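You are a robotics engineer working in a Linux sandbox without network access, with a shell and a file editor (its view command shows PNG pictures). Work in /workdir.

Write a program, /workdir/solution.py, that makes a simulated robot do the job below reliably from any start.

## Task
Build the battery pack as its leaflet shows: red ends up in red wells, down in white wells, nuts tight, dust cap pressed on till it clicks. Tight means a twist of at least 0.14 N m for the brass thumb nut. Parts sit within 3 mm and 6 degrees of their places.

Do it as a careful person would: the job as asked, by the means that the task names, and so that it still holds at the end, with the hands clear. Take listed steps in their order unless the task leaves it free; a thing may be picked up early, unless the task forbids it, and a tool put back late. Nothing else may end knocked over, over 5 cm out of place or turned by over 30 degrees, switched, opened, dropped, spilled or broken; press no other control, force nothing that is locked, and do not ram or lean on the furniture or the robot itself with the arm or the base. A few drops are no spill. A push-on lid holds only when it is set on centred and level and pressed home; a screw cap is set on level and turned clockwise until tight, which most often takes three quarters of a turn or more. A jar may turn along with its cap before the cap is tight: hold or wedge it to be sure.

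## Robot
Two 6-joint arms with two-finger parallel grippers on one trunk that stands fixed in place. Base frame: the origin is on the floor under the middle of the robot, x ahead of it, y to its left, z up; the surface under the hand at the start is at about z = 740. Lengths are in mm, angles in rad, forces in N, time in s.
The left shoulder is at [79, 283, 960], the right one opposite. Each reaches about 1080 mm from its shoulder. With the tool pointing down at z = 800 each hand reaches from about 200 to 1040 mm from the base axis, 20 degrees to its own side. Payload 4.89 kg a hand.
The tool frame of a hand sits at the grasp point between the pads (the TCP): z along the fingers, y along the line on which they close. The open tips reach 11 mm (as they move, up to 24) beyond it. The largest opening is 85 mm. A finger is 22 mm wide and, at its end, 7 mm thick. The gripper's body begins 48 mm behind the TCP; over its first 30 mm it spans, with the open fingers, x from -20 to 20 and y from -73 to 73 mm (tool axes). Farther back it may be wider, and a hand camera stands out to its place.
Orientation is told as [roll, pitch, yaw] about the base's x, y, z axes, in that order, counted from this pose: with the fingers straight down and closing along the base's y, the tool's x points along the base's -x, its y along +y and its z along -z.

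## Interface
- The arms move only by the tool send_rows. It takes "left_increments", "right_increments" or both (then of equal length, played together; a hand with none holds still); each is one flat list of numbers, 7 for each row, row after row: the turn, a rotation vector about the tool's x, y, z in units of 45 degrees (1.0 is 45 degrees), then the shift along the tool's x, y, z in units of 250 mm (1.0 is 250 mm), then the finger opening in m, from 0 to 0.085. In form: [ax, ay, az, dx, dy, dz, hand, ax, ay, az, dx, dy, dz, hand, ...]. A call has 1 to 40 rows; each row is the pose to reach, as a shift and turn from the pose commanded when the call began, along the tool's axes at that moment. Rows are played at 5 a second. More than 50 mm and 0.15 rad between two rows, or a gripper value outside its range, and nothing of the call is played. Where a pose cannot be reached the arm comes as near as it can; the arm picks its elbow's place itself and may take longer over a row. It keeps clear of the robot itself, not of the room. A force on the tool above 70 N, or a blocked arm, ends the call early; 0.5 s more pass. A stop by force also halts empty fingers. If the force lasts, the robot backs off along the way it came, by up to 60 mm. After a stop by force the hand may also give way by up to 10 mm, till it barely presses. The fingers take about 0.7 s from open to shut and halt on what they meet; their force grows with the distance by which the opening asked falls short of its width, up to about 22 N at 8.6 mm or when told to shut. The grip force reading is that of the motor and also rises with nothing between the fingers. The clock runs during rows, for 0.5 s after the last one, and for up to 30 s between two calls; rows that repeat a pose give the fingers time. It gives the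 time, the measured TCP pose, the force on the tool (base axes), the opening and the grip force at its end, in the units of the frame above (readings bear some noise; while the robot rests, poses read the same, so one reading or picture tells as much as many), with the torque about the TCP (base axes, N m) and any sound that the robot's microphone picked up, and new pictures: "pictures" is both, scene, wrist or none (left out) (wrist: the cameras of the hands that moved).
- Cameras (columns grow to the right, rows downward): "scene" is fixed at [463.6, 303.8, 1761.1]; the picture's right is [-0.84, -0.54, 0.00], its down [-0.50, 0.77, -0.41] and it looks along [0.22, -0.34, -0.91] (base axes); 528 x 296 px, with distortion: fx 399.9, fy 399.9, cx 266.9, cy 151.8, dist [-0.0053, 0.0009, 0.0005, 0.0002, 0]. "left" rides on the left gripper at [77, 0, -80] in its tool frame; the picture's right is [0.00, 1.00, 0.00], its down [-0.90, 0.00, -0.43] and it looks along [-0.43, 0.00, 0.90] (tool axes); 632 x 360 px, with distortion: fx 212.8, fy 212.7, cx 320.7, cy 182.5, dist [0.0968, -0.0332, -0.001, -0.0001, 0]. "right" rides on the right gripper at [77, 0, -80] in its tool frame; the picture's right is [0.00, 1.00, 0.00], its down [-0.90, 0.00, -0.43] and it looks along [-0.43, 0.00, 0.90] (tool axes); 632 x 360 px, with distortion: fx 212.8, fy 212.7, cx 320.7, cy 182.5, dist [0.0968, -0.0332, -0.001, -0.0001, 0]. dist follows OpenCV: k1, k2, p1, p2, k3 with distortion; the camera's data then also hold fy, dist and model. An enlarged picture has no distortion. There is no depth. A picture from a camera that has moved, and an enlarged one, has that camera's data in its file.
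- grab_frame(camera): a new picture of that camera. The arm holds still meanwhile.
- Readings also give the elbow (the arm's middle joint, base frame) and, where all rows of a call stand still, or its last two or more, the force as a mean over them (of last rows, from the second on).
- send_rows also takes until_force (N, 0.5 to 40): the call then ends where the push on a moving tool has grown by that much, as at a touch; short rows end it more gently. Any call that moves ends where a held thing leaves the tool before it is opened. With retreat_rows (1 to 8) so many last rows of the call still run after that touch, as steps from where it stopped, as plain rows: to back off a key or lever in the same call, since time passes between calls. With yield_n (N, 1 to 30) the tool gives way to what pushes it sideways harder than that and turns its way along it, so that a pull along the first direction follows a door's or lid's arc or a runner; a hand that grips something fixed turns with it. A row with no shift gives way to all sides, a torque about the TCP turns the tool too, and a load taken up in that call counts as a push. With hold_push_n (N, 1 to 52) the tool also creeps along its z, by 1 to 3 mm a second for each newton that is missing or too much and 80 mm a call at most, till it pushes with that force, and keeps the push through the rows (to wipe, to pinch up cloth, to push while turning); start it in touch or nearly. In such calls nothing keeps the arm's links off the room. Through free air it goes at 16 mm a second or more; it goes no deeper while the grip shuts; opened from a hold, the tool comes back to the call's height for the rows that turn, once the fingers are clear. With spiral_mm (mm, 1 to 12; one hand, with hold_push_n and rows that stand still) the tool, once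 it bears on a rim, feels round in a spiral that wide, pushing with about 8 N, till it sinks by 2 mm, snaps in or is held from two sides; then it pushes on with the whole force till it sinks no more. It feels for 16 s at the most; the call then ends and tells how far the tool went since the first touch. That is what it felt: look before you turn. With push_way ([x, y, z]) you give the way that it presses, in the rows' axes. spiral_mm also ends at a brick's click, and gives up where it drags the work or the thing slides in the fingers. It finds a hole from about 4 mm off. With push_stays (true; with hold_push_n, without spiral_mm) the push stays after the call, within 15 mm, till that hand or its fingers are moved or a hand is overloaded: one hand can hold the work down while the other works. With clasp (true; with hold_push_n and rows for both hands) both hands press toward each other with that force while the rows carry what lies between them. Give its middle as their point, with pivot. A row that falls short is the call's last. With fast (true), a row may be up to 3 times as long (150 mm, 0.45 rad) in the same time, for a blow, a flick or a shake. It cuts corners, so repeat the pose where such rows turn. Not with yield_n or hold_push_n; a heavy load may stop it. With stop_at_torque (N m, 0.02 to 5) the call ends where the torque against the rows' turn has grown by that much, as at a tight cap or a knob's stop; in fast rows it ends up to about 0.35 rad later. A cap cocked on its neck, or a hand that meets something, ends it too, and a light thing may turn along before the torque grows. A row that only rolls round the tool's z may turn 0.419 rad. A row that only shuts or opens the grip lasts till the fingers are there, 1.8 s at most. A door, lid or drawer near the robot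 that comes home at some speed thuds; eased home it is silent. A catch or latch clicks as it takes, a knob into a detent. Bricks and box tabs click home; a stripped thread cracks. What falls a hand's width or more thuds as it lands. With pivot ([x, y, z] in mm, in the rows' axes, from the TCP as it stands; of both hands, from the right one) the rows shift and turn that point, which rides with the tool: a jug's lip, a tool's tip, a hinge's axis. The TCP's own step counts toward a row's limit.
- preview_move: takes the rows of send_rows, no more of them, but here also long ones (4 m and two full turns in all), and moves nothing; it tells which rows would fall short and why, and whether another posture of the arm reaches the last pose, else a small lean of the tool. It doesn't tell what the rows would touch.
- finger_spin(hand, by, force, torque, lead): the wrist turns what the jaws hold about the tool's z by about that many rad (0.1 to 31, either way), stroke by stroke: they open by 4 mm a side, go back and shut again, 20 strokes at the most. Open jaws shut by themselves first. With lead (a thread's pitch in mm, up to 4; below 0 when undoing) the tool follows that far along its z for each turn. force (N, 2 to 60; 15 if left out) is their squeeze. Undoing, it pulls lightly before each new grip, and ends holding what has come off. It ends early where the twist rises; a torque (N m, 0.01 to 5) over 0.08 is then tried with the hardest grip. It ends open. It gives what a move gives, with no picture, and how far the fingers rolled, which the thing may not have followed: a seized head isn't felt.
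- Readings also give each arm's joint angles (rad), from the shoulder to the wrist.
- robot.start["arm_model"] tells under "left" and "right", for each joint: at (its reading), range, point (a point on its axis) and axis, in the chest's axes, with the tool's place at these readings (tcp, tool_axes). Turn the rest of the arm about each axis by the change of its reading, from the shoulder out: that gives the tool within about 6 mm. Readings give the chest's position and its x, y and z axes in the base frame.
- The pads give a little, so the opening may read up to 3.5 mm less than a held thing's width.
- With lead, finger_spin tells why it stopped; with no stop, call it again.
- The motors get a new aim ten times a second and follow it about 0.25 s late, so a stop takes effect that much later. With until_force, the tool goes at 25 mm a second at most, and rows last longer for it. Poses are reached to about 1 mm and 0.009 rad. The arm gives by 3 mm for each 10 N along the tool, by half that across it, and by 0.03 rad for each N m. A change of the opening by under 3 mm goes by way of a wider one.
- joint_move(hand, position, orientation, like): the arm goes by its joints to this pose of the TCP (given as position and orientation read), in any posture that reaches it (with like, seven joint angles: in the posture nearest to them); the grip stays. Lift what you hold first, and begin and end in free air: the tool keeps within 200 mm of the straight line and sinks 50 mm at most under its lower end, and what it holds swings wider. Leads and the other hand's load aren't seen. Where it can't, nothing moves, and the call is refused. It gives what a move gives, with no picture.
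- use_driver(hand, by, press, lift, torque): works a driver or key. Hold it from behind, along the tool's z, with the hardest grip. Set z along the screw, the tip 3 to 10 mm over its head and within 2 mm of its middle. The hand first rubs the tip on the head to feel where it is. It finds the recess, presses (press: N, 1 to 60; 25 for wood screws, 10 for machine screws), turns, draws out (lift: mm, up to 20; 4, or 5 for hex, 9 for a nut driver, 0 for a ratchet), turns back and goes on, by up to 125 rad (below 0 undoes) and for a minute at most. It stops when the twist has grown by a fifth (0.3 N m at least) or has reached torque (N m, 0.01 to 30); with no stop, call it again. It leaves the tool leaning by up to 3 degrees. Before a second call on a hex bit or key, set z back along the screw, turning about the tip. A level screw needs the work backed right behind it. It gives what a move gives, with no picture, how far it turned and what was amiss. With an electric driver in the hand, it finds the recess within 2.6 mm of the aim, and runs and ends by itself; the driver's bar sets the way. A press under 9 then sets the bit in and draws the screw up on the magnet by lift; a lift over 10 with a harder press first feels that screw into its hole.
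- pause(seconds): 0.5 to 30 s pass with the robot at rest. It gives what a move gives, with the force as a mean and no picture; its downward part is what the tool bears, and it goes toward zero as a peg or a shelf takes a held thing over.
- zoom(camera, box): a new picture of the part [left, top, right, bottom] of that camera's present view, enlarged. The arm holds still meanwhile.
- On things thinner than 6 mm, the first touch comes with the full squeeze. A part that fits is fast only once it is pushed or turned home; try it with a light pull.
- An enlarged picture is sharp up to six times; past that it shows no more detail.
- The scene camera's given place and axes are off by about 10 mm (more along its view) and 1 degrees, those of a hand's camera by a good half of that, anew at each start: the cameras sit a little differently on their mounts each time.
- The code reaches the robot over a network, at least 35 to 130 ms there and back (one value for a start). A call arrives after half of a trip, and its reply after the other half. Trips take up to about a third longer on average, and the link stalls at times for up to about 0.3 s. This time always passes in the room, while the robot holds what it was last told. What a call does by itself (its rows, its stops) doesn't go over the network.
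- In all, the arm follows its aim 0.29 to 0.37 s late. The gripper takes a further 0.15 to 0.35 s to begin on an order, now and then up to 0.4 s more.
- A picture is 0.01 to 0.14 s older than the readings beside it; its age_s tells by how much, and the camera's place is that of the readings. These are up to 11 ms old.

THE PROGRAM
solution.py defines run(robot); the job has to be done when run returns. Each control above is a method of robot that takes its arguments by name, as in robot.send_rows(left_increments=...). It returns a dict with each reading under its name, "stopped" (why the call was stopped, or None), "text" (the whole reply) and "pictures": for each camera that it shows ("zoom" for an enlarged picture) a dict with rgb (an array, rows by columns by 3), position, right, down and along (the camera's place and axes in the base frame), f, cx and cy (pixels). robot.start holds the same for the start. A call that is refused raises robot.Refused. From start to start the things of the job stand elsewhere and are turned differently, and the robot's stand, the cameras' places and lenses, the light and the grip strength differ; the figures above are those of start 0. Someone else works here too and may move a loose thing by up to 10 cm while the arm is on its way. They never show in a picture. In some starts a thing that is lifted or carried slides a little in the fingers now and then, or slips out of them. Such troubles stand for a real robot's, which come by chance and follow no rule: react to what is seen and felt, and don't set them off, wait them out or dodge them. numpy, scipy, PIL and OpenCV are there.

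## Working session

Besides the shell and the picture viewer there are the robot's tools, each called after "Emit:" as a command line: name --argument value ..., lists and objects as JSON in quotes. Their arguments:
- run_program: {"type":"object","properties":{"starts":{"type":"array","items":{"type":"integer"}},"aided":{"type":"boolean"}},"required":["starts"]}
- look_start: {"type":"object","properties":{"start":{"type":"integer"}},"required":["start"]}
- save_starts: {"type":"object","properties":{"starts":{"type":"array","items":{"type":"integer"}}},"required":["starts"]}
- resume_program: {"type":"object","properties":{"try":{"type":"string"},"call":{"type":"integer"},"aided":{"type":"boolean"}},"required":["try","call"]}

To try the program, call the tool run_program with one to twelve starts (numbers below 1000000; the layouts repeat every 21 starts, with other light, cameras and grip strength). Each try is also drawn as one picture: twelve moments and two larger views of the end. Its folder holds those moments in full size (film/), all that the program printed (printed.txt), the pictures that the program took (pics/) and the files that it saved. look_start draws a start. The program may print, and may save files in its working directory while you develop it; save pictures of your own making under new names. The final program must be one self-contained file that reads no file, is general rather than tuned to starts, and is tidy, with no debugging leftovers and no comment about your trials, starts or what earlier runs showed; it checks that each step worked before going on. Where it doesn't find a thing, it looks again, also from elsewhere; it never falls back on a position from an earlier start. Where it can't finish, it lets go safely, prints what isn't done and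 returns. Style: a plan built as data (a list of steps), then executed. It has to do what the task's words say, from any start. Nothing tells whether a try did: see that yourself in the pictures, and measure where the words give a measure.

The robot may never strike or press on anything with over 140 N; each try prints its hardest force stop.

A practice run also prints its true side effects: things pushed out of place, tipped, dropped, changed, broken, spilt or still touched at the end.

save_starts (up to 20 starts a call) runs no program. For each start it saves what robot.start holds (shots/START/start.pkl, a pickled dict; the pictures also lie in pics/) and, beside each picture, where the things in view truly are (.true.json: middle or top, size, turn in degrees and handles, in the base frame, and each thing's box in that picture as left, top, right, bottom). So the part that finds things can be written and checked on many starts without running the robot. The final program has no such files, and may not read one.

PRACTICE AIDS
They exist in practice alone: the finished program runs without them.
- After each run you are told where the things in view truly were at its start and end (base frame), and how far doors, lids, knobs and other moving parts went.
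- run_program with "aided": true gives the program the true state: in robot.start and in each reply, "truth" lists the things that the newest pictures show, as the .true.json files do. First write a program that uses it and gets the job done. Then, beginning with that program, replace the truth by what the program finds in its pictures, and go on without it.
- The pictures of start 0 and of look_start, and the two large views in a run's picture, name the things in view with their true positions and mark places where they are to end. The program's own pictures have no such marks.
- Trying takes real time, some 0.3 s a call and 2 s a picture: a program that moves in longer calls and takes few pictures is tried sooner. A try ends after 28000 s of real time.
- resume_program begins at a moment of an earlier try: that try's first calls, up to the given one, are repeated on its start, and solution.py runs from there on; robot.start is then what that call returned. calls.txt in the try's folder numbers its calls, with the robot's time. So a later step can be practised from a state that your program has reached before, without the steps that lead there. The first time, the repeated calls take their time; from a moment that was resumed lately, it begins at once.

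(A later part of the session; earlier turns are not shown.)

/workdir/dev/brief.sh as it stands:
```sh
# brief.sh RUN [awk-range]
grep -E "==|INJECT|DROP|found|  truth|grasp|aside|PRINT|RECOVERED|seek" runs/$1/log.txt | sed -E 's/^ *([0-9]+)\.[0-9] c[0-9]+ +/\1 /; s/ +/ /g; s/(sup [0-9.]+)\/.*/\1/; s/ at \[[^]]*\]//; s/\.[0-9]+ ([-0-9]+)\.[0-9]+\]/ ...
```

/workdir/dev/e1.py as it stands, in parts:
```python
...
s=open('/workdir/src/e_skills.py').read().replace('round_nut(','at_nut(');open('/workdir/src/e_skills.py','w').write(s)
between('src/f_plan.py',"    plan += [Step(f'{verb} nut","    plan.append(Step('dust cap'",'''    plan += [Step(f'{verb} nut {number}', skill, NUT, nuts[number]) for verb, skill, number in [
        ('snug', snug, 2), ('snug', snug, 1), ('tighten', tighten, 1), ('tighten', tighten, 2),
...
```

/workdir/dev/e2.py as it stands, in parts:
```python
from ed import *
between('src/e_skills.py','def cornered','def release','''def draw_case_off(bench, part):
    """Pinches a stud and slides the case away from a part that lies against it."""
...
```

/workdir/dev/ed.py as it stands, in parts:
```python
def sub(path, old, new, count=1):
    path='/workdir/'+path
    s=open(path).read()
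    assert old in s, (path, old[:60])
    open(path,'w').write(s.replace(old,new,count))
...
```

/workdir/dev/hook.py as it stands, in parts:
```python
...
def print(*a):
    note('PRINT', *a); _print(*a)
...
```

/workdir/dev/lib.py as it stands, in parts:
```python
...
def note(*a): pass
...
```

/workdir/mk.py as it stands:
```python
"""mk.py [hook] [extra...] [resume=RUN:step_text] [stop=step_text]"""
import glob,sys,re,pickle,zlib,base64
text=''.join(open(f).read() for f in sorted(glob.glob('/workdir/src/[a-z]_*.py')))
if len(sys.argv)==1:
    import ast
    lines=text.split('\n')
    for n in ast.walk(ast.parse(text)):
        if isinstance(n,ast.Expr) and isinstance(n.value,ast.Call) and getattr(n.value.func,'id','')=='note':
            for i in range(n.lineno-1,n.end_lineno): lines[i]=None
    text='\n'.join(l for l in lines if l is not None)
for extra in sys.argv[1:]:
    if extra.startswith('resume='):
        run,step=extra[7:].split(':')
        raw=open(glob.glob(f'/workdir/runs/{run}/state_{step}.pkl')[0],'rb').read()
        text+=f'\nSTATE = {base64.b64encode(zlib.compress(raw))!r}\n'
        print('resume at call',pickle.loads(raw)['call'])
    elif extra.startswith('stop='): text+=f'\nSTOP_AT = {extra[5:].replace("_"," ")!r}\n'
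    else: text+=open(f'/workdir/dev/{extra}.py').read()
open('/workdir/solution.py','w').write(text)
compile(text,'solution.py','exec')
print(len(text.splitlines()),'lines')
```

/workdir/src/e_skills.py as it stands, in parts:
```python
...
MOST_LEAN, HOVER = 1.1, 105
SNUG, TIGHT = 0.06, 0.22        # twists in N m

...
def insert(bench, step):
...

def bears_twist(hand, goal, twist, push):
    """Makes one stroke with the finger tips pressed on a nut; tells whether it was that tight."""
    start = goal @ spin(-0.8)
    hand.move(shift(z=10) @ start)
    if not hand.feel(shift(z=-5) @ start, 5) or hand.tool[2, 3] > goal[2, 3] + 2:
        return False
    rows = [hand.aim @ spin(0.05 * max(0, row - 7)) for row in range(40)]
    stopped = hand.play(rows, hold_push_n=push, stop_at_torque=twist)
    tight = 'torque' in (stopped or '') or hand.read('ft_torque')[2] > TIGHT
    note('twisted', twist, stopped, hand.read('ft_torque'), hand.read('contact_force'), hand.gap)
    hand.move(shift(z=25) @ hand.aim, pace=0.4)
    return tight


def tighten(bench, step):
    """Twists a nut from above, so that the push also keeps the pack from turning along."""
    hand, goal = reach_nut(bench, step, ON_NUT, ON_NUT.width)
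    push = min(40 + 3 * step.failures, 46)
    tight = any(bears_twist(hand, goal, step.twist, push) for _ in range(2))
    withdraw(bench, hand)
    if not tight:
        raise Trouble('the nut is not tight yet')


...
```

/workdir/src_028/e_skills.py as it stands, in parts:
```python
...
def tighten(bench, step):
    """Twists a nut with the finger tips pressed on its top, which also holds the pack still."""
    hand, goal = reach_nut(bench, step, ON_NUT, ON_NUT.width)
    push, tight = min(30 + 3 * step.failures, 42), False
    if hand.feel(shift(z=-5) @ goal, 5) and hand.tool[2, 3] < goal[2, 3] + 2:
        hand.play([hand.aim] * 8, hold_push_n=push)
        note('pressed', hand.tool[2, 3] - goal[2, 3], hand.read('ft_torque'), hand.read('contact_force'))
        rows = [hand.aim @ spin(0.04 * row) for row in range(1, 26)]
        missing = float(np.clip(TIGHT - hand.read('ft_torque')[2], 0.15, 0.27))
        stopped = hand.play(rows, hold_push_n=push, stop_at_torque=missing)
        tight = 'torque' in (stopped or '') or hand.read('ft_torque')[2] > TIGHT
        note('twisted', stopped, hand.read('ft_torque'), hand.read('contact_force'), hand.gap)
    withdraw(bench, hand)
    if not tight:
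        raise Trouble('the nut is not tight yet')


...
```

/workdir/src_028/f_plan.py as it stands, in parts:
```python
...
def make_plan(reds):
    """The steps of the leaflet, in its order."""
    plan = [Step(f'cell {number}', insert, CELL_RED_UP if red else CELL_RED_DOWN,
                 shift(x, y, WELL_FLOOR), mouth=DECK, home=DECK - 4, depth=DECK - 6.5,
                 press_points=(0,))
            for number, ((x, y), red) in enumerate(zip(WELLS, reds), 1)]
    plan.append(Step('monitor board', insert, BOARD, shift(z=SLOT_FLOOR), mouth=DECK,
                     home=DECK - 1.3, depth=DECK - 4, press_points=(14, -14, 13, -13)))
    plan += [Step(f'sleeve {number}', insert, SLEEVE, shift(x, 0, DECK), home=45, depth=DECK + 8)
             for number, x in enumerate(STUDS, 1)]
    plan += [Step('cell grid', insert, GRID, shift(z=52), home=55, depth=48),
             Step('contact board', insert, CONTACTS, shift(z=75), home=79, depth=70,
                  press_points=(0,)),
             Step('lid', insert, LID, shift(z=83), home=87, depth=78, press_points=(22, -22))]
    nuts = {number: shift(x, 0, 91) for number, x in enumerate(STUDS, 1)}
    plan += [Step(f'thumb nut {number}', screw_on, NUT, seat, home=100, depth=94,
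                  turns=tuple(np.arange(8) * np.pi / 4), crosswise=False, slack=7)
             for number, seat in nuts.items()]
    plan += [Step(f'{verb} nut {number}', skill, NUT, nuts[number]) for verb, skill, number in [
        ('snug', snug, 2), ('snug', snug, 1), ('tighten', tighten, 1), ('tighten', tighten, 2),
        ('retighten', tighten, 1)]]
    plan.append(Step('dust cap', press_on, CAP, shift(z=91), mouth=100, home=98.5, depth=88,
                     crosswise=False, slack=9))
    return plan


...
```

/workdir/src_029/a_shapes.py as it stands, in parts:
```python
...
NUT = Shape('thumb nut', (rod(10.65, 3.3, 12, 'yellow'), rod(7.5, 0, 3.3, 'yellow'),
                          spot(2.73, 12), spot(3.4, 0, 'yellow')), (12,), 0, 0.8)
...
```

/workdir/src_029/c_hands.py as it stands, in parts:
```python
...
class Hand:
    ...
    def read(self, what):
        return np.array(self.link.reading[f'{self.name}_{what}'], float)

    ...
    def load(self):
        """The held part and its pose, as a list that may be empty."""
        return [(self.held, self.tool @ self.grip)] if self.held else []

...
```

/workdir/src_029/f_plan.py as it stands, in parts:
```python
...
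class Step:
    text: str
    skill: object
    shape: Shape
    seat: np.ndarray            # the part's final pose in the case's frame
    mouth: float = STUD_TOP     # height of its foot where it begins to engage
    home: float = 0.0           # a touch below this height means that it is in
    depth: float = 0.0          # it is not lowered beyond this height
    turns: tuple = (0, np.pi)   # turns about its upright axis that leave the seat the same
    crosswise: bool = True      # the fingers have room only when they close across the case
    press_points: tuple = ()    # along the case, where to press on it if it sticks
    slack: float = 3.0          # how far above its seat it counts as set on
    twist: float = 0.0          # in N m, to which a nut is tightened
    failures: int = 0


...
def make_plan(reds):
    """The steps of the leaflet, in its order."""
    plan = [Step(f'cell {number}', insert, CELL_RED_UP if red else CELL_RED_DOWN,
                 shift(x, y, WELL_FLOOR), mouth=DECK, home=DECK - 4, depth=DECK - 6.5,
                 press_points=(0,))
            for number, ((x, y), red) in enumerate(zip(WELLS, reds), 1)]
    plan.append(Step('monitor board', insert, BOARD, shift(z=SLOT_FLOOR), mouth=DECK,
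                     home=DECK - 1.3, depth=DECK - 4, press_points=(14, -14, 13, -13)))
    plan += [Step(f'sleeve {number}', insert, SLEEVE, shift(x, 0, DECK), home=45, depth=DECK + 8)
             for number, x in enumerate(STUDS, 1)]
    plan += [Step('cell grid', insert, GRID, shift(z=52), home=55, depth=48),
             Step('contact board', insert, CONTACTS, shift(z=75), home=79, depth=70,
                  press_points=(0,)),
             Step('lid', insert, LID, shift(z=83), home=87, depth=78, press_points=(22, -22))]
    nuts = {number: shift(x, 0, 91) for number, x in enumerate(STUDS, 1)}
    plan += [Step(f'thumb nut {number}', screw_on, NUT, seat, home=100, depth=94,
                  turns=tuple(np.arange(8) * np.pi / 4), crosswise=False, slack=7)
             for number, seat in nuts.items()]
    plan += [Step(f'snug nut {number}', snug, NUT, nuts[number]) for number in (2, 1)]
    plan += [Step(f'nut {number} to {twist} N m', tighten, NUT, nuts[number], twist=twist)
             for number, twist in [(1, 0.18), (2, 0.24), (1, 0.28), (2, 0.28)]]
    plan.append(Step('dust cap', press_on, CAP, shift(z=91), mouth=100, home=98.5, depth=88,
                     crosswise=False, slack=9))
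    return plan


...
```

```bash
cd /workdir; for s in 101 103 38 104 107 31; do echo == $s; grep REL runs/031_start$s/log.txt | sed -E 's/^ *[0-9.]+ c[0-9]+ REL //; s/case \[[^]]*\] //; s/, 837.0//g' ; done
```

```text
== 101
variant A2
turn 2 3.91 True 11.0 nuts [(44), (201)]
-- nut 2
0.12 1.6 row 11 11.0 nuts [(44), (196)]
0.18 1.6 row 12 11.0 nuts [(45), (187)]
0.23 1.6 row 12 11.0 nuts [(45), (180)]
0.28 1.6 row 14 11.0 nuts [(46), (168)]
turn 1 0.82 True 12.0 nuts [(357), (167)]
-- nut 1
0.12 1.6 0.07 11.0 nuts [(267), (167)]
0.12 1.6 row 16 10.0 nuts [(250), (168)]
0.18 1.6 row 24 10.0 nuts [(207), (168)]
0.23 1.6 row 20 9.0 nuts [(179), (168)]
0.28 1.6 row 16 9.0 nuts [(161), (168)]
-- nut 2
0.28 1.6 row 10 9.0 nuts [(161), (168)]
-- nut 2
0.15 -0.2 row 10 9.0 nuts [(161), (168)]
0.25 -0.2 row 10 9.0 nuts [(161), (168)]
0.6 -0.3 -0.25 10.0 nuts [(161), (168)]
0.6 -0.5 -0.31 10.0 nuts [(162), (169)]
0.6 -1.6 -0.32 11.0 nuts [(162), (169)]
0.6 -1.6 -0.2 12.0 nuts [(161), (169)]
-- nut 1
0.06 -0.2 row 10 12.0 nuts [(162), (169)]
0.1 -0.2 row 10 12.0 nuts [(166), (169)]
0.15 -0.2 row 10 12.0 nuts [(169), (169)]
0.22 -0.2 -0.14 12.0 nuts [(180), (170)]
0.12 1.6 row 10 12.0 nuts [(177), (170)]
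0.24 1.6 row 11 12.0 nuts [(171), (169)]
== 103
variant A2
turn 2 3.438 True -28.0 nuts [(75), (169)]
-- nut 2
0.12 1.6 row 11 -28.0 nuts [(75), (166)]
0.18 1.6 row 11 -28.0 nuts [(74), (163)]
0.23 1.6 row 12 -28.0 nuts [(75), (157)]
0.28 1.6 row 12 -28.0 nuts [(74), (150)]
turn 1 2.67 True -29.0 nuts [(279), (150)]
-- nut 1
0.12 1.6 row 22 -29.0 nuts [(244), (150)]
0.18 1.6 row 30 -30.0 nuts [(188), (151)]
0.23 1.6 row 13 -30.0 nuts [(177), (151)]
0.28 1.6 row 10 -30.0 nuts [(176), (151)]
-- nut 2
0.28 1.6 row 11 -30.0 nuts [(176), (151)]
-- nut 2
0.15 -0.2 row 10 -30.0 nuts [(177), (151)]
0.25 -0.2 row 11 -30.0 nuts [(177), (151)]
0.6 -0.3 -0.26 -29.0 nuts [(177), (152)]
0.6 -0.5 -0.32 -28.0 nuts [(177), (152)]
0.6 -1.6 -0.3 -26.0 nuts [(177), (154)]
0.6 -1.6 -0.19 -24.0 nuts [(178), (154)]
-- nut 1
0.06 -0.2 row 10 -24.0 nuts [(179), (154)]
0.1 -0.2 row 10 -24.0 nuts [(181), (154)]
0.15 -0.2 -0.13 -24.0 nuts [(192), (154)]
0.22 -0.2 -0.09 -24.0 nuts [(203), (154)]
0.12 1.6 row 11 -24.0 nuts [(199), (154)]
0.24 1.6 row 19 -24.0 nuts [(176), (154)]
== 38
variant A1
turn 2 4.677 True 11.0 nuts [(44), (203)]
-- nut 2
0.12 1.6 row 12 11.0 nuts [(44), (196)]
0.18 1.6 row 13 11.0 nuts [(45), (186)]
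0.23 1.6 row 12 11.0 nuts [(45), (177)]
0.28 1.6 row 12 11.0 nuts [(46), (168)]
turn 1 0.471 True 11.0 nuts [(19), (168)]
-- nut 1
0.12 1.6 0.1 11.0 nuts [(288), (168)]
0.12 1.6 row 24 10.0 nuts [(249), (169)]
0.18 1.6 row 23 10.0 nuts [(210), (169)]
0.23 1.6 row 19 9.0 nuts [(186), (169)]
0.28 1.6 row 19 9.0 nuts [(161), (169)]
-- nut 2
0.28 1.6 row 10 9.0 nuts [(161), (169)]
-- nut 1
0.15 -0.2 row 10 9.0 nuts [(164), (169)]
0.25 -0.2 0.02 9.0 nuts [(175), (169)]
0.6 -0.3 -0.17 10.0 nuts [(191), (169)]
0.6 -0.5 -0.1 10.0 nuts [(219), (170)]
0.6 -1.6 -0.09 12.0 nuts [(309), (169)]
0.6 -1.6 -0.03 12.0 nuts [(39), (169)]
-- nut 2
0.06 -0.2 row 10 12.0 nuts [(40), (171)]
0.1 -0.2 row 11 12.0 nuts [(41), (173)]
0.15 -0.2 row 11 12.0 nuts [(41), (176)]
0.22 -0.2 -0.06 13.0 nuts [(40), (185)]
0.12 1.6 row 11 13.0 nuts [(41), (182)]
0.24 1.6 row 11 13.0 nuts [(42), (177)]
== 104
variant A1
turn 2 3.037 True -91.0 nuts [(294), (59)]
-- nut 2
0.12 1.6 row 11 -91.0 nuts [(294), (54)]
0.18 1.6 row 12 -91.0 nuts [(294), (46)]
0.23 1.6 row 12 -90.0 nuts [(293), (36)]
0.28 1.6 row 13 -90.0 nuts [(294), (28)]
turn 1 2.653 True -90.0 nuts [(119), (28)]
-- nut 1
0.12 1.6 row 21 -91.0 nuts [(87), (29)]
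0.18 1.6 row 26 -92.0 nuts [(41), (29)]
0.23 1.6 row 21 -92.0 nuts [(9), (29)]
0.28 1.6 row 16 -93.0 nuts [(350), (29)]
-- nut 2
0.28 1.6 row 11 -93.0 nuts [(350), (29)]
-- nut 1
0.15 -0.2 row 10 -93.0 nuts [(352), (29)]
0.25 -0.2 row 11 -93.0 nuts [(355), (29)]
0.6 -0.3 -0.23 -93.0 nuts [(11), (30)]
0.6 -0.5 -0.16 -92.0 nuts [(38), (29)]
0.6 -1.6 -0.1 -92.0 nuts [(129), (29)]
0.6 -1.6 -0.06 -92.0 nuts [(221), (30)]
-- nut 2
0.06 -0.2 row 10 -92.0 nuts [(221), (30)]
0.1 -0.2 row 10 -92.0 nuts [(221), (31)]
0.15 -0.2 row 10 -92.0 nuts [(221), (31)]
0.22 -0.2 row 11 -91.0 nuts [(221), (31)]
0.12 1.6 row 10 -91.0 nuts [(221), (31)]
0.24 1.6 row 11 -91.0 nuts [(221), (30)]
== 107
variant C2
turn 2 1.606 False -171.0 nuts [(213), (123)]
turn 1 3.002 False -171.0 nuts [(41), (123)]
turn 2 1.396 False -171.0 nuts [(41), (43)]
-- nut 1
0.08 1.6 0.07 -171.0 nuts [(310), (43)]
0.08 1.6 row 15 -171.0 nuts [(295), (43)]
-- nut 2
0.11 1.6 row 11 -171.0 nuts [(295), (40)]
-- nut 1
0.14 1.6 row 23 -171.0 nuts [(257), (41)]
-- nut 2
0.17 1.6 row 11 -171.0 nuts [(257), (38)]
-- nut 1
0.2 1.6 row 15 -172.0 nuts [(243), (38)]
-- nut 2
0.24 1.6 row 11 -172.0 nuts [(243), (35)]
-- nut 1
0.28 1.6 row 24 -172.0 nuts [(201), (35)]
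-- nut 2
0.28 1.6 row 11 -173.0 nuts [(201), (36)]
-- nut 2
0.15 -0.2 row 10 -173.0 nuts [(202), (36)]
0.25 -0.2 row 11 -173.0 nuts [(202), (36)]
0.6 -0.3 -0.29 -172.0 nuts [(201), (45)]
0.6 -0.5 -0.19 -172.0 nuts [(202), (73)]
0.6 -1.6 0.01 -172.0 nuts [(201), (164)]
0.6 -1.6 -0.1 -173.0 nuts [(199), (256)]
-- nut 1
0.06 -0.2 row 10 -173.0 nuts [(199), (256)]
0.1 -0.2 row 10 -173.0 nuts [(200), (256)]
0.15 -0.2 row 10 -172.0 nuts [(199), (255)]
0.22 -0.2 row 10 -172.0 nuts [(199), (255)]
0.12 1.6 row 10 -172.0 nuts [(199), (255)]
0.24 1.6 row 10 -172.0 nuts [(199), (255)]
== 31
variant C1
turn 2 1.606 False -103.0 nuts [(108), (329)]
turn 1 3.002 False -103.0 nuts [(296), (329)]
turn 2 1.396 False -103.0 nuts [(296), (249)]
-- nut 1
0.08 1.6 row 40 -104.0 nuts [(206), (249)]
-- nut 2
0.11 1.6 row 9  -103.0 nuts [(205), (247)]
-- nut 1
0.14 1.6 row 28 -104.0 nuts [(154), (248)]
-- nut 2
0.17 1.6 row 10 -104.0 nuts [(154), (246)]
-- nut 1
0.2 1.6 row 18 -105.0 nuts [(129), (247)]
-- nut 2
0.24 1.6 row 11 -104.0 nuts [(128), (245)]
-- nut 1
0.28 1.6 row 21 -105.0 nuts [(96), (246)]
-- nut 2
0.28 1.6 row 11 -105.0 nuts [(96), (245)]
-- nut 1
0.15 -0.2 row 10 -105.0 nuts [(98), (245)]
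0.25 -0.2 row 11 -105.0 nuts [(102), (245)]
0.6 -0.3 -0.19 -105.0 nuts [(119), (245)]
0.6 -0.5 -0.16 -106.0 nuts [(148), (246)]
0.6 -1.6 -0.06 -106.0 nuts [(239), (245)]
0.6 -1.6 -0.02 -106.0 nuts [(330), (245)]
-- nut 2
0.06 -0.2 row 11 -105.0 nuts [(329), (248)]
0.1 -0.2 -0.04 -105.0 nuts [(330), (260)]
0.15 -0.2 -0.07 -105.0 nuts [(330), (271)]
0.22 -0.2 -0.05 -104.0 nuts [(329), (281)]
0.12 1.6 row 33 -104.0 nuts [(330), (212)]
0.24 1.6 row 19 -104.0 nuts [(330), (187)]
```

```bash
cd /workdir; cat dev/u6.py; for s in 105 40 37 35; do echo == $s; grep REL runs/031_start$s/log.txt | sed -E 's/^ *[0-9.]+ c[0-9]+ REL //; s/case \[[^]]*\] //; s/, 837.0//g' ; done; grep -A14 '== thumb nut' runs/031_start104/log.txt | cut -c1-220; grep -n "THREAD_TOP\|^PITCH" src/a_shapes.py
```

```text
import pickle,sys,glob,numpy as np,re
for run in sys.argv[1:]:
    V=pickle.load(open(f'runs/{run}/views.pkl','rb'))
    start=[]
    for i,v in enumerate(V):
        T=v['truth'] or []
        case=[t for t in T if t['name'][-3:]=='ase']
        if case: cy=case[0]['yaw']
        n=[t for t in T if t['name'][-3:]=='nut' and t['centre'][2]>850]
        k=sum(a=='NUT' and f[2,3]>800 for a,f in v['known'])
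        if n and v['held']=='NUT': start=start[:k]+[(n[0]['yaw']-cy)%360]
    out=[]
    for l in open(f'runs/{run}/log.txt'):
        if 'REL' in l and 'probe' not in l:
            y=[int(a) for a in re.findall(r'\((\d+), 83',l)]
            if len(y)==2: out.append(tuple(int((s-a-200)%360+200) for s,a in zip(start,y)))
    print(run,out[1:], re.findall(r'spin 12 0.06 (\S+)',open(f'runs/{run}/log.txt').read()))
== 105
variant A2
turn 2 3.386 True -93.0 nuts [(60, 838.0), (142)]
-- nut 2
0.12 1.6 row 11 -93.0 nuts [(60, 838.0), (137)]
0.18 1.6 row 11 -92.0 nuts [(59, 838.0), (131)]
0.23 1.6 row 11 -92.0 nuts [(59, 838.0), (126)]
0.28 1.6 row 11 -92.0 nuts [(59, 838.0), (120)]
turn 1 2.635 True -92.0 nuts [(265), (120)]
-- nut 1
0.12 1.6 row 36 -93.0 nuts [(189), (120)]
0.18 1.6 row 18 -94.0 nuts [(166), (121)]
0.23 1.6 row 17 -94.0 nuts [(146), (121)]
0.28 1.6 row 15 -95.0 nuts [(134), (121)]
-- nut 2
0.28 1.6 row 11 -94.0 nuts [(134), (121)]
-- nut 2
0.15 -0.2 row 10 -94.0 nuts [(134), (121)]
0.25 -0.2 row 11 -93.0 nuts [(133), (120)]
0.6 -0.3 -0.31 -93.0 nuts [(134), (121)]
0.6 -0.5 -0.31 -92.0 nuts [(133), (120)]
0.6 -1.6 -0.27 -91.0 nuts [(133), (120)]
0.6 -1.6 -0.17 -93.0 nuts [(134), (121)]
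-- nut 1
0.06 -0.2 row 8  -93.0 nuts [(134), (121)]
0.1 -0.2 row 10 -93.0 nuts [(134), (121)]
0.15 -0.2 row 11 -93.0 nuts [(135), (121)]
0.22 -0.2 row 11 -93.0 nuts [(137), (121)]
0.12 1.6 row 10 -93.0 nuts [(135), (121)]
0.24 1.6 row 11 -93.0 nuts [(132), (121)]
== 40
variant A1
turn 2 3.002 True -31.0 nuts [(46), (181)]
-- nut 2
0.12 1.6 row 12 -31.0 nuts [(46), (177)]
0.18 1.6 row 12 -31.0 nuts [(46), (170)]
0.23 1.6 row 12 -31.0 nuts [(45), (161)]
0.28 1.6 row 15 -31.0 nuts [(45), (149)]
turn 1 2.635 True -32.0 nuts [(254), (150)]
-- nut 1
0.12 1.6 row 21 -32.0 nuts [(221), (150)]
0.18 1.6 row 26 -32.0 nuts [(173), (150)]
0.23 1.6 row 18 -32.0 nuts [(148), (150)]
0.28 1.6 row 11 -33.0 nuts [(149), (151)]
-- nut 2
0.28 1.6 row 11 -33.0 nuts [(149), (151)]
-- nut 1
0.15 -0.2 row 11 -33.0 nuts [(153), (151)]
0.25 -0.2 -0.1 -33.0 nuts [(164), (151)]
0.6 -0.3 -0.16 -33.0 nuts [(181), (151)]
0.6 -0.5 -0.08 -33.0 nuts [(209), (151)]
0.6 -1.6 -0.09 -33.0 nuts [(300), (151)]
0.6 -1.6 -0.08 -33.0 nuts [(31), (150)]
-- nut 2
0.06 -0.2 row 10 -33.0 nuts [(31), (152)]
0.1 -0.2 row 10 -33.0 nuts [(32), (153)]
0.15 -0.2 row 11 -33.0 nuts [(32), (156)]
0.22 -0.2 -0.18 -32.0 nuts [(31), (165)]
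0.12 1.6 row 11 -32.0 nuts [(31), (161)]
0.24 1.6 row 11 -32.0 nuts [(32), (157)]
== 37
variant C2
turn 2 1.606 False 168.0 nuts [(274), (263)]
turn 1 3.002 False 168.0 nuts [(103), (263)]
turn 2 1.396 False 168.0 nuts [(103), (183)]
-- nut 1
0.08 1.6 0.07 168.0 nuts [(12), (183)]
0.08 1.6 row 11 168.0 nuts [(7), (183)]
-- nut 2
0.11 1.6 row 24 168.0 nuts [(7), (141)]
-- nut 1
0.14 1.6 row 11 168.0 nuts [(359), (141)]
-- nut 2
0.17 1.6 row 14 167.0 nuts [(0), (129)]
-- nut 1
0.2 1.6 row 15 167.0 nuts [(345), (129)]
-- nut 2
0.24 1.6 row 13 167.0 nuts [(345), (119)]
-- nut 1
0.28 1.6 row 17 167.0 nuts [(324), (119)]
-- nut 2
0.28 1.6 row 11 167.0 nuts [(324), (118)]
-- nut 2
0.15 -0.2 row 10 167.0 nuts [(324), (120)]
0.25 -0.2 row 11 167.0 nuts [(325), (122)]
0.6 -0.3 -0.24 168.0 nuts [(325), (136)]
0.6 -0.5 -0.12 168.0 nuts [(325), (164)]
0.6 -1.6 -0.07 170.0 nuts [(325), (253)]
0.6 -1.6 -0.05 170.0 nuts [(329), (344)]
-- nut 1
0.06 -0.2 row 10 170.0 nuts [(329), (345)]
0.1 -0.2 row 10 170.0 nuts [(329), (345)]
0.15 -0.2 row 10 170.0 nuts [(330), (345)]
0.22 -0.2 row 10 170.0 nuts [(330), (345)]
0.12 1.6 row 10 170.0 nuts [(330), (345)]
0.24 1.6 row 11 170.0 nuts [(329), (345)]
== 35
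variant C1
turn 2 1.606 False 70.0 nuts [(327), (141)]
turn 1 3.002 False 69.0 nuts [(156), (142)]
turn 2 1.396 False 69.0 nuts [(155), (62)]
-- nut 1
0.08 1.6 row 11 69.0 nuts [(148), (61)]
-- nut 2
0.11 1.6 0.02 70.0 nuts [(148), (330)]
0.11 1.6 row 20 70.0 nuts [(148), (301)]
-- nut 1
0.14 1.6 row 11 70.0 nuts [(145), (301)]
-- nut 2
0.17 1.6 row 21 70.0 nuts [(145), (266)]
-- nut 1
0.2 1.6 row 10 70.0 nuts [(143), (265)]
-- nut 2
0.24 1.6 row 22 70.0 nuts [(143), (229)]
-- nut 1
0.28 1.6 row 11 70.0 nuts [(143), (229)]
-- nut 2
0.28 1.6 row 15 70.0 nuts [(143), (215)]
-- nut 1
0.15 -0.2 row 10 70.0 nuts [(144), (215)]
0.25 -0.2 row 10 69.0 nuts [(146), (217)]
0.6 -0.3 -0.25 69.0 nuts [(152), (217)]
0.6 -0.5 -0.17 69.0 nuts [(179), (217)]
0.6 -1.6 0.0 69.0 nuts [(271), (217)]
0.6 -1.6 -0.08 69.0 nuts [(2), (219)]
-- nut 2
0.06 -0.2 row 10 69.0 nuts [(3), (219)]
0.1 -0.2 row 10 69.0 nuts [(3), (220)]
0.15 -0.2 row 10 69.0 nuts [(3), (220)]
0.22 -0.2 row 10 70.0 nuts [(2), (219)]
0.12 1.6 row 10 70.0 nuts [(2), (219)]
0.24 1.6 row 10 70.0 nuts [(2), (219)]
 710.3 c395 == thumb nut 1
 710.3 c395 grasp right thumb nut at [ 718. -312.] cost 0.0 yaw -0.00 lean 0 w 22 tilt 0.00 rise 0.0
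 716.7 c398 #74 v93 part 0.88 sup 1.00/104 at [ 720.26 -311.47  740.  ] d [ 2.26  0.53 -0.  ] [-0.  0.  0.]
 720.5 c401 #75 v94 near 0.95 [0.28 0.15] sup 0.99/104 at [ 720.65 -311.3   740.  ] d [0.38 0.17 0.  ] [0. 0. 0.]
 725.2 c404 gap 21.9 [ 0.08  0.   27.9 ] [-0.02  0.76 28.  ]
 733.9 c409 #76 v95 grip sup 0.97/130 at [ 667.47 -106.84  861.38] d [ 0.5  0.2 -0. ] [0. 0. 0.]
 733.9 c410 #77 v96 case sup 0.93/189 at [ 665.63 -154.35  740.  ] d [ 0.26 -0.24 -0.  ] [ 0.    0.   -0.04]
 737.9 c413 from [ 0.72  0.23 17.7 ]
 740.6 c414 peck [0. 0.] to [-0.    0.13  4.7 ] False [-0.8  1.1  1.5] [-0.11  0.02  0.02]
 807.2 c417 spin 31 0.06 18.326 None [ 666.8 -105.7  860.4]
 868.7 c418 spin 15.446121026090267 0.06 15.446 None [ 666.9 -105.9  858.8]
 873.5 c422 #78 v97 case sup 0.90/149 at [ 665.28 -153.79  740.  ] d [0.54 0.36 0.  ] [-0.   -0.    0.37]
 873.5 c423 #79 v98 seated sup 0.96/83 at [ 667.1  -105.95  831.93] d [-0.12 -0.25  0.93] [-0.44  0.22  0.  ]
 873.5 c423 truth [('case', 665, -154, 793, -92, 0), (' lid', 665, -154, 831, -92, 0), (' nut', 667, -106, 837, -158, 0)]
 873.5 c423 == thumb nut 2
 873.5 c423 grasp right thumb nut at [ 834. -186.] cost 0.1 yaw -0.00 lean 0 w 22 tilt 0.00 rise 0.0
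 881.0 c426 #80 v99 part 0.87 sup 1.00/104 at [ 837.28 -186.95  740.  ] d [ 3.28 -0.95 -0.  ] [-0.  0.  0.]
 884.8 c429 #81 v100 near 0.78 [0.63 0.16] sup 1.00/104 at [ 837.99 -186.8   740.  ] d [0.71 0.15 0.  ] [-0.  0.  0.]
 889.3 c432 gap 22.0 [ 0.7  0.  27.7] [ 0.7   0.29 27.7 ]
 897.6 c437 #82 v101 grip sup 0.98/132 at [ 664.56 -201.6   860.7 ] d [0.48 0.24 0.  ] [-0.  0. -0.]
 897.6 c438 #83 v102 case sup 0.90/174 at [ 665.29 -153.64  740.  ] d [0.15 0.   0.  ] [ 0.   -0.   -0.12]
 901.6 c441 from [-0.11 -0.48 18.4 ]
 904.7 c442 peck [0. 0.] to [-0.3  -0.41  4.6 ] True [ 1.3  0.  -0.1] [ 0.11  0.02 -0.01]
 970.6 c445 spin 31 0.06 18.326 None [ 663.7 -203.3  860.9]
1033.3 c446 spin 15.446121026090267 0.06 15.446 None [ 663.9 -203.3  860.9]
1038.0 c450 #84 v103 case sup 0.73/124 at [ 665.06 -154.63  740.  ] d [-0.99  0.19  0.  ] [-0.    0.    0.77]
1038.0 c451 #85 v104 seated sup 0.92/83 at [ 664.38 -202.87  832.56] d [-0.25 -0.36  1.56] [-0.6   0.42 -0.  ]
1038.0 c451 truth [('case', 665, -155, 793, -91, 0), (' lid', 664, -156, 831, -91, 0), (' nut', 664, -203, 837, -176, 0), (' nut', 665, -107, 837, -157, 0)]
1038.0 c451 REL variant A1
314:THREAD_TOP, PITCH = 95.5, 0.8
```

```bash
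cd /workdir; cat > dev/u7.py <<'E'
import pickle,sys,glob,numpy as np,re
for run in sys.argv[1:]:
    V=pickle.load(open(f'runs/{run}/views.pkl','rb'))
    start=[]
    for i,v in enumerate(V):
        T=v['truth'] or []
        case=[t for t in T if t['name'][-3:]=='ase']
        if case: cy=case[0]['yaw']
        n=[t for t in T if t['name'][-3:]=='nut' and t['centre'][2]>850]
        k=sum(a=='NUT' and f[2,3]>800 for a,f in v['known'])
        if n and v['held']=='NUT': start=start[:k]+[(n[0]['yaw']-cy)%360]
    out=[]
    txt=open(f'runs/{run}/log.txt').read()
    for l in txt.splitlines():
        if 'REL' in l and ' -0.2 ' in l: break
        if 'REL' in l and 'probe' not in l:
            y=[int(a) for a in re.findall(r'\((\d+), 83',l)]
            if len(y)==2: out.append(tuple(int((s-a-100)%360+100) for s,a in zip(start,y)))
    nut=txt[txt.index('== thumb nut 1'):]
    print(run,out)
    print('    ',re.findall(r'peck \[.*?\] to \[(.*?)\] (\w+)',nut))
E
python3 dev/u7.py 031_start{101,103,105,38,40,104,107,31,37,35} 029_start{101,102,103,104,105,106} 027_start{35,31} 2>&1 | cut -c1-260
```

```text
031_start101 [(135, 406), (135, 411), (134, 420), (134, 427), (133, 439), (182, 440), (272, 440), (289, 439), (332, 439), (360, 439), (378, 439), (378, 439)]
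     [('-0.13 -0.32  4.31', 'True'), ('-0.17  0.27 13.4 ', 'True'), ('-0.01 -0.38  4.5 ', 'True')]
031_start103 [(136, 356), (136, 359), (137, 362), (136, 368), (137, 375), (292, 375), (327, 375), (383, 374), (394, 374), (395, 374), (395, 374)]
     [(' 0.09  0.08 13.3 ', 'True'), (' 0.18 -0.22  4.5 ', 'True'), ('-0.12 -0.39 13.5 ', 'True'), ('-0.52 -0.49  4.7 ', 'False')]
031_start105 [(129, 364), (129, 369), (130, 375), (130, 380), (130, 386), (284, 386), (360, 386), (383, 385), (403, 385), (415, 385), (415, 385)]
     [(' 0.22 -0.07 14.3 ', 'True'), (' 0.02  0.03 13.4 ', 'True'), ('0.32 0.79 5.4 ', 'True'), ('-0.33  0.08  4.1 ', 'True')]
031_start38 [(134, 404), (134, 411), (133, 421), (133, 430), (132, 439), (159, 439), (250, 439), (289, 438), (328, 438), (352, 438), (377, 438), (377, 438)]
     [(' 0.16 -0.32 13.11', 'True'), ('-0.21 -0.   14.11', 'True'), (' 0.4  -0.32  4.61', 'True'), ('-0.33  0.43  9.49', 'True'), ('-1.14  0.07  4.79', 'True')]
031_start40 [(134, 344), (134, 348), (134, 355), (135, 364), (135, 376), (286, 375), (319, 375), (367, 375), (392, 375), (391, 374), (391, 374)]
     [(' 0.67 -0.4  14.4 ', 'True'), ('-0.98  0.76 16.  ', 'True'), (' 1.28 -1.34  4.71', 'True'), ('-2.3   0.59 16.  ', 'True'), ('-0.42 -0.62 14.5 ', 'True'), (' 1.65 -0.04 16.1 ', 'True'), ('-1.24  1.06 16.2 ', 'True'), (' 0.24 -1.19 13.21', 'True'), ('-0.4
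031_start104 [(135, 349), (135, 354), (135, 362), (136, 372), (135, 380), (310, 380), (342, 379), (388, 379), (420, 379), (439, 379), (439, 379)]
     [('-0.    0.13  4.7 ', 'False'), ('-0.3  -0.41  4.6 ', 'True')]
031_start107 [(134, 226), (306, 226), (306, 306), (397, 306), (412, 306), (412, 309), (450, 308), (450, 311), (104, 311), (104, 314), (146, 314), (146, 313)]
     [(' 0.47 -0.45  4.6 ', 'False'), (' 0.16 -0.13 13.4 ', 'True'), ('0.03 0.19 4.7 ', 'True')]
031_start31 [(130, 223), (302, 223), (302, 303), (392, 303), (393, 305), (444, 304), (444, 306), (109, 305), (110, 307), (142, 306), (142, 307)]
     [(' 0.56 -0.9   8.71', 'True'), ('-0.41 -0.1   4.79', 'True')]
031_start37 [(130, 225), (301, 225), (301, 305), (392, 305), (397, 305), (397, 347), (405, 347), (404, 359), (419, 359), (419, 369), (440, 369), (440, 370)]
     [('-0.89 -0.26 14.4 ', 'True'), ('-0.   -0.19 10.1 ', 'True'), (' 0.52 -0.08  4.2 ', 'False'), ('-0.14 -0.57  3.99', 'True')]
031_start35 [(132, 223), (303, 222), (304, 302), (311, 303), (311, 394), (311, 423), (314, 423), (314, 458), (316, 459), (316, 135), (316, 135), (316, 149)]
     [(' 0.82 -0.03  4.9 ', 'True'), (' 0.29 -0.29 11.79', 'True'), ('0.26 0.42 4.39', 'True')]
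029_start101 [(134, 423), (263, 422), (341, 422), (341, 422), (385, 422), (385, 422), (413, 423), (412, 423)]
     [(' 0.36 -0.74  4.1 ', 'True'), ('-0.03  0.13  4.9 ', 'True'), ('0.2  0.24 0.3 ', 'True')]
029_start102 [(133, 337), (337, 337), (434, 336), (434, 336), (112, 336), (112, 336), (138, 337), (138, 338)]
     [('0.5  0.57 4.9 ', 'True'), ('-0.32 -0.45  8.1 ', 'True'), ('-0.1  -1.47  7.9 ', 'True'), ('0.65 1.04 8.  ', 'True'), ('-0.39  0.1   0.5 ', 'True')]
029_start103 [(135, 358), (308, 358), (406, 358), (407, 359), (452, 358), (451, 358), (124, 358), (125, 358)]
     [('0.46 0.3  3.6 ', 'False'), ('-0.53 -0.14  4.2 ', 'True'), ('-0.22  0.01  0.19', 'True')]
029_start104 [(135, 408), (285, 408), (340, 408), (340, 408), (370, 407), (370, 408), (387, 407), (387, 408)]
     [(' 0.68 -0.14  4.8 ', 'True'), ('-0.32 -0.03  4.3 ', 'True'), ('-0.26  0.23  0.3 ', 'True')]
029_start105 [(132, 350), (314, 350), (362, 351), (362, 351), (383, 350), (383, 350), (395, 351), (395, 351)]
     [(' 0.21  0.09 13.8 ', 'True'), ('0.74 0.33 5.4 ', 'True'), ('-0.35 -0.55  4.51', 'True'), ('0.45 0.01 1.4 ', 'True')]
029_start106 [(134, 101), (238, 100), (266, 100), (266, 105), (294, 104), (294, 105), (318, 106), (318, 117)]
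     [('0.62 0.14 4.5 ', 'False'), ('0.11 0.69 4.89', 'True'), (' 0.43 -0.19  0.3 ', 'True')]
027_start35 [(409, 349), (348, 349), (359, 348), (360, 361), (359, 361)]
     [(' 0.16  0.34 14.1 ', 'True'), (' 0.49 -0.28 13.1 ', 'True'), (' 0.61 -0.04 11.21', 'True'), (' 1.13 -0.48  4.6 ', 'False'), ('-0.95  0.21  4.8 ', 'True')]
Traceback (most recent call last):
  File "/workdir/dev/u7.py", line 3, in <module>
    V=pickle.load(open(f'runs/{run}/views.pkl','rb'))
                  ~~~~^^^^^^^^^^^^^^^^^^^^^^^^^^^^^^
FileNotFoundError: [Errno 2] No such file or directory: 'runs/027_start31/views.pkl'
```

```bash
cd /workdir; cat dev/ed.py | head -20; python3 - <<'E'
import sys; sys.path.insert(0,'dev')
from ed import sub
sub('src/f_plan.py',"""    plan += [Step(f'snug nut {number}', snug, NUT, nuts[number]) for number in (2, 1)]
    plan += [Step(f'nut {number} to {twist} N m', tighten, NUT, nuts[number], twist=twist)
             for number, twist in [(1, 0.18), (2, 0.24), (1, 0.28), (2, 0.28)]]
""","""    plan += [Step(f'{verb} nut {number}', skill, NUT, nuts[number])
             for number in (2, 1) for verb, skill in (('snug', snug), ('tighten', tighten))]
    plan += [Step(f'recheck nut {number}', tighten, NUT, nuts[number]) for number in (2, 1)]
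""")
sub('src/f_plan.py',"""    twist: float = 0.0          # in N m, to which a nut is tightened
""","")
sub('src/e_skills.py',"SNUG, TIGHT = 0.06, 0.22        # twists in N m","SNUG, TIGHT, MOST_TWIST = 0.06, 0.22, 0.28      # in N m")
sub('src/e_skills.py','''def bears_twist(hand, goal, twist, push):
    """Makes one stroke with the finger tips pressed on a nut; tells whether it was that tight."""''','''def bears_twist(hand, goal, push):
    """Makes one stroke with the finger tips pressed on a nut; tells whether it ends tight."""''')
sub('src/e_skills.py',"stop_at_torque=twist)","stop_at_torque=MOST_TWIST)")
sub('src/e_skills.py',"note('twisted', twist, stopped,","note('twisted', stopped,")
sub('src/e_skills.py',"any(bears_twist(hand, goal, step.twist, push) for _ in range(2))","any(bears_twist(hand, goal, push) for _ in range(4))")
E
grep -h twisted runs/029_*/log.txt | grep -v "twisted 0.6" | sed -E 's/^ *[0-9.]+ c[0-9]+ //' | cut -c1-190 | awk '{print}' | grep "0.28" | sed -E 's/the torque.*(\[.*\] \[)/\1/' | head -40; for f in runs/029_*/log.txt; do grep "twisted 0.6" $f | head -1 | cut -c1-100; done
```

```text
def sub(path, old, new, count=1):
    path='/workdir/'+path
    s=open(path).read()
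    assert old in s, (path, old[:60])
    open(path,'w').write(s.replace(old,new,count))
def between(path, a, b, new):
    path='/workdir/'+path
    s=open(path).read()
    i=s.index(a); j=s.index(b,i) if b else len(s)
    open(path,'w').write(s[:i]+new+s[j:])
twisted 0.28 stopped in row 26 (left hand): [0.   0.06 0.  ] [-0.8 -0.2  3.7] 9.6
twisted 0.28 stopped in row 10 (left hand): [ 0.02 -0.02 -0.01] [-0.2 -0.7  0.4] 6.3
twisted 0.28 stopped in row 24 (left hand): [ 0.02  0.13 -0.02] [-2.4  0.8  4.8] 7.7
twisted 0.28 stopped in row 11 (left hand): [-0.02 -0.03 -0.02] [-1.6 -0.8  1. ] 9.0
twisted 0.28 stopped in row 26 (left hand): [0.05 0.06 0.03] [-2.7  1.   4.8] 8.0
twisted 0.28 stopped in row 11 (left hand): [-0.01  0.01 -0.01] [-1.1 -0.3  3.5] 9.7
twisted 0.28 stopped in row 20 (right hand): [-0.01  0.05  0.02] [ 0.2 -0.7  4.3] 8.3
twisted 0.28 stopped in row 11 (right hand): [ 0.01  0.05 -0.03] [-1.  -0.2  3.7] 9.9
twisted 0.28 stopped in row 17 (right hand): [-0.06  0.11  0.02] [-1.5 -1.6  3.8] 9.7
twisted 0.28 stopped in row 10 (right hand): [-0.02  0.01 -0.04] [-1.2 -1.2  3.4] 8.9
twisted 0.28 stopped in row 21 (right hand): [0.   0.05 0.04] [ 0.2 -0.6  3.2] 9.1
twisted 0.28 stopped in row 11 (right hand): [-0.04 -0.01 -0.05] [-0.8 -1.5  2.5] 9.4
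twisted 0.28 stopped in row 26 (right hand): [ 0.01  0.03 -0.06] [-0.7  0.6  3.3] 9.1
twisted 0.28 stopped in row 11 (right hand): [ 0.02  0.03 -0.01] [-1.1 -1.4  3.6] 9.8
twisted 0.28 stopped in row 23 (left hand): [ 0.04  0.12 -0.02] [-3.3  1.   4.7] 9.6
twisted 0.28 stopped in row 11 (left hand): [-0.02  0.   -0.03] [-0.8  0.1  4.1] 9.3
twisted 0.28 stopped in row 22 (left hand): [-0.03 -0.02  0.  ] [0.4 0.  3.8] 9.7
twisted 0.28 stopped in row 11 (left hand): [-0.01 -0.01 -0.02] [1.4 0.3 2.6] 8.9
1366.9 c610 twisted 0.6 None [-0.19  0.39  0.31] [ -0.6 -10.   42.1] 9.9
1941.7 c830 twisted 0.6 None [0.04 0.25 0.26] [ -3.  -10.8  40.4] 10.4
1445.3 c630 twisted 0.6 None [-0.07  0.23  0.3 ] [-3.  -3.7 38.3] 8.8
1346.0 c610 twisted 0.6 None [-0.23  0.3   0.31] [ 1.  -7.  41.5] 9.2
1491.2 c653 twisted 0.6 None [-0.25  0.26  0.31] [ 2.4 -8.1 39.5] 9.3
1766.1 c808 twisted 0.6 None [-0.1   0.27  0.28] [-1.7 -6.  40.3] 11.3
1389.7 c617 twisted 0.6 None [-0.27  0.21  0.34] [ 6.5 -8.9 39.4] 10.6
1756.1 c787 twisted 0.6 None [-0.08  0.3   0.3 ] [-1.4 -7.3 39.5] 8.8
1843.3 c823 twisted 0.6 None [-0.12  0.36  0.36] [-5.1 -9.1 40.2] 10.4
```

```bash
cd /workdir; python3 mk.py; awk 'length>100' solution.py; python3 -m pyflakes solution.py 2>&1 | head; python3 - <<'E'
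import ast,re,collections
t=open('/workdir/solution.py').read()
tree=ast.parse(t)
words=collections.Counter(re.findall(r'[A-Za-z_]\w*',t))
names=set()
for n in ast.walk(tree):
    if isinstance(n,(ast.FunctionDef,ast.ClassDef)): names.add(n.name)
    if isinstance(n,ast.Name) and isinstance(n.ctx,ast.Store): names.add(n.id)
    if isinstance(n,ast.Attribute) and isinstance(n.ctx,ast.Store): names.add(n.attr)
    if isinstance(n,ast.alias): names.add((n.asname or n.name).split('.')[0])
print('once:',[n for n in names if words[n]==1])
for f in ast.walk(tree):
    if isinstance(f,ast.FunctionDef):
        loads={n.id for n in ast.walk(f) if isinstance(n,ast.Name) and isinstance(n.ctx,ast.Load)}
        st={n.id for n in ast.walk(f) if isinstance(n,ast.Name) and isinstance(n.ctx,ast.Store)}|{a.arg for a in f.args.args}
        u=st-loads-{'_','self'}
        if u: print(f.name,u)
import builtins
alln={n.id for n in ast.walk(tree) if isinstance(n,ast.Name) and isinstance(n.ctx,ast.Load)}
args={a.arg for n in ast.walk(tree) if isinstance(n,ast.arguments) for a in n.args+n.kwonlyargs+[x for x in (n.vararg,n.kwarg) if x]}
print('undefined',alln-names-args-set(dir(builtins)))
E
grep -n "note(\|open(\|pickle\|truth\|imwrite" solution.py; head -30 solution.py; grep -n -i "# .*\(start\|run \|trial\|tried\|earlier\|seen\|debug\)" solution.py
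```

```text
2215 lines
python3.13: No module named pyflakes
once: []
undefined {'refusal', 'trouble'}
"""Builds the battery pack that the leaflet shows.

The hand cameras survey the table and calibrate themselves on the pack case. Every part is then
found by its colours, measured by fitting its outline to an enlarged picture, measured again in
the fingers, set in its place with a force-guarded move and checked there.
Lengths are in mm, angles in rad, forces in N; poses are 4 x 4 matrices.
"""
import itertools
from dataclasses import dataclass, field, replace
from functools import cached_property, lru_cache

import cv2
import numpy as np
from scipy import fft
from scipy.optimize import least_squares
from scipy.spatial import ConvexHull
from scipy.spatial.transform import Rotation

TABLE = 740.0


class Trouble(Exception):
    """An attempt did not work; the step may be tried again."""


class Dropped(Trouble):
    """A part has slipped out of the fingers."""

    def __init__(self, shape, frame):
        super().__init__(f'the {shape.name} slipped out of the fingers')
```

```bash
cd /workdir; cp -r src src_032; cp solution.py dev/clean_032.py
```

```text
(no output)
```

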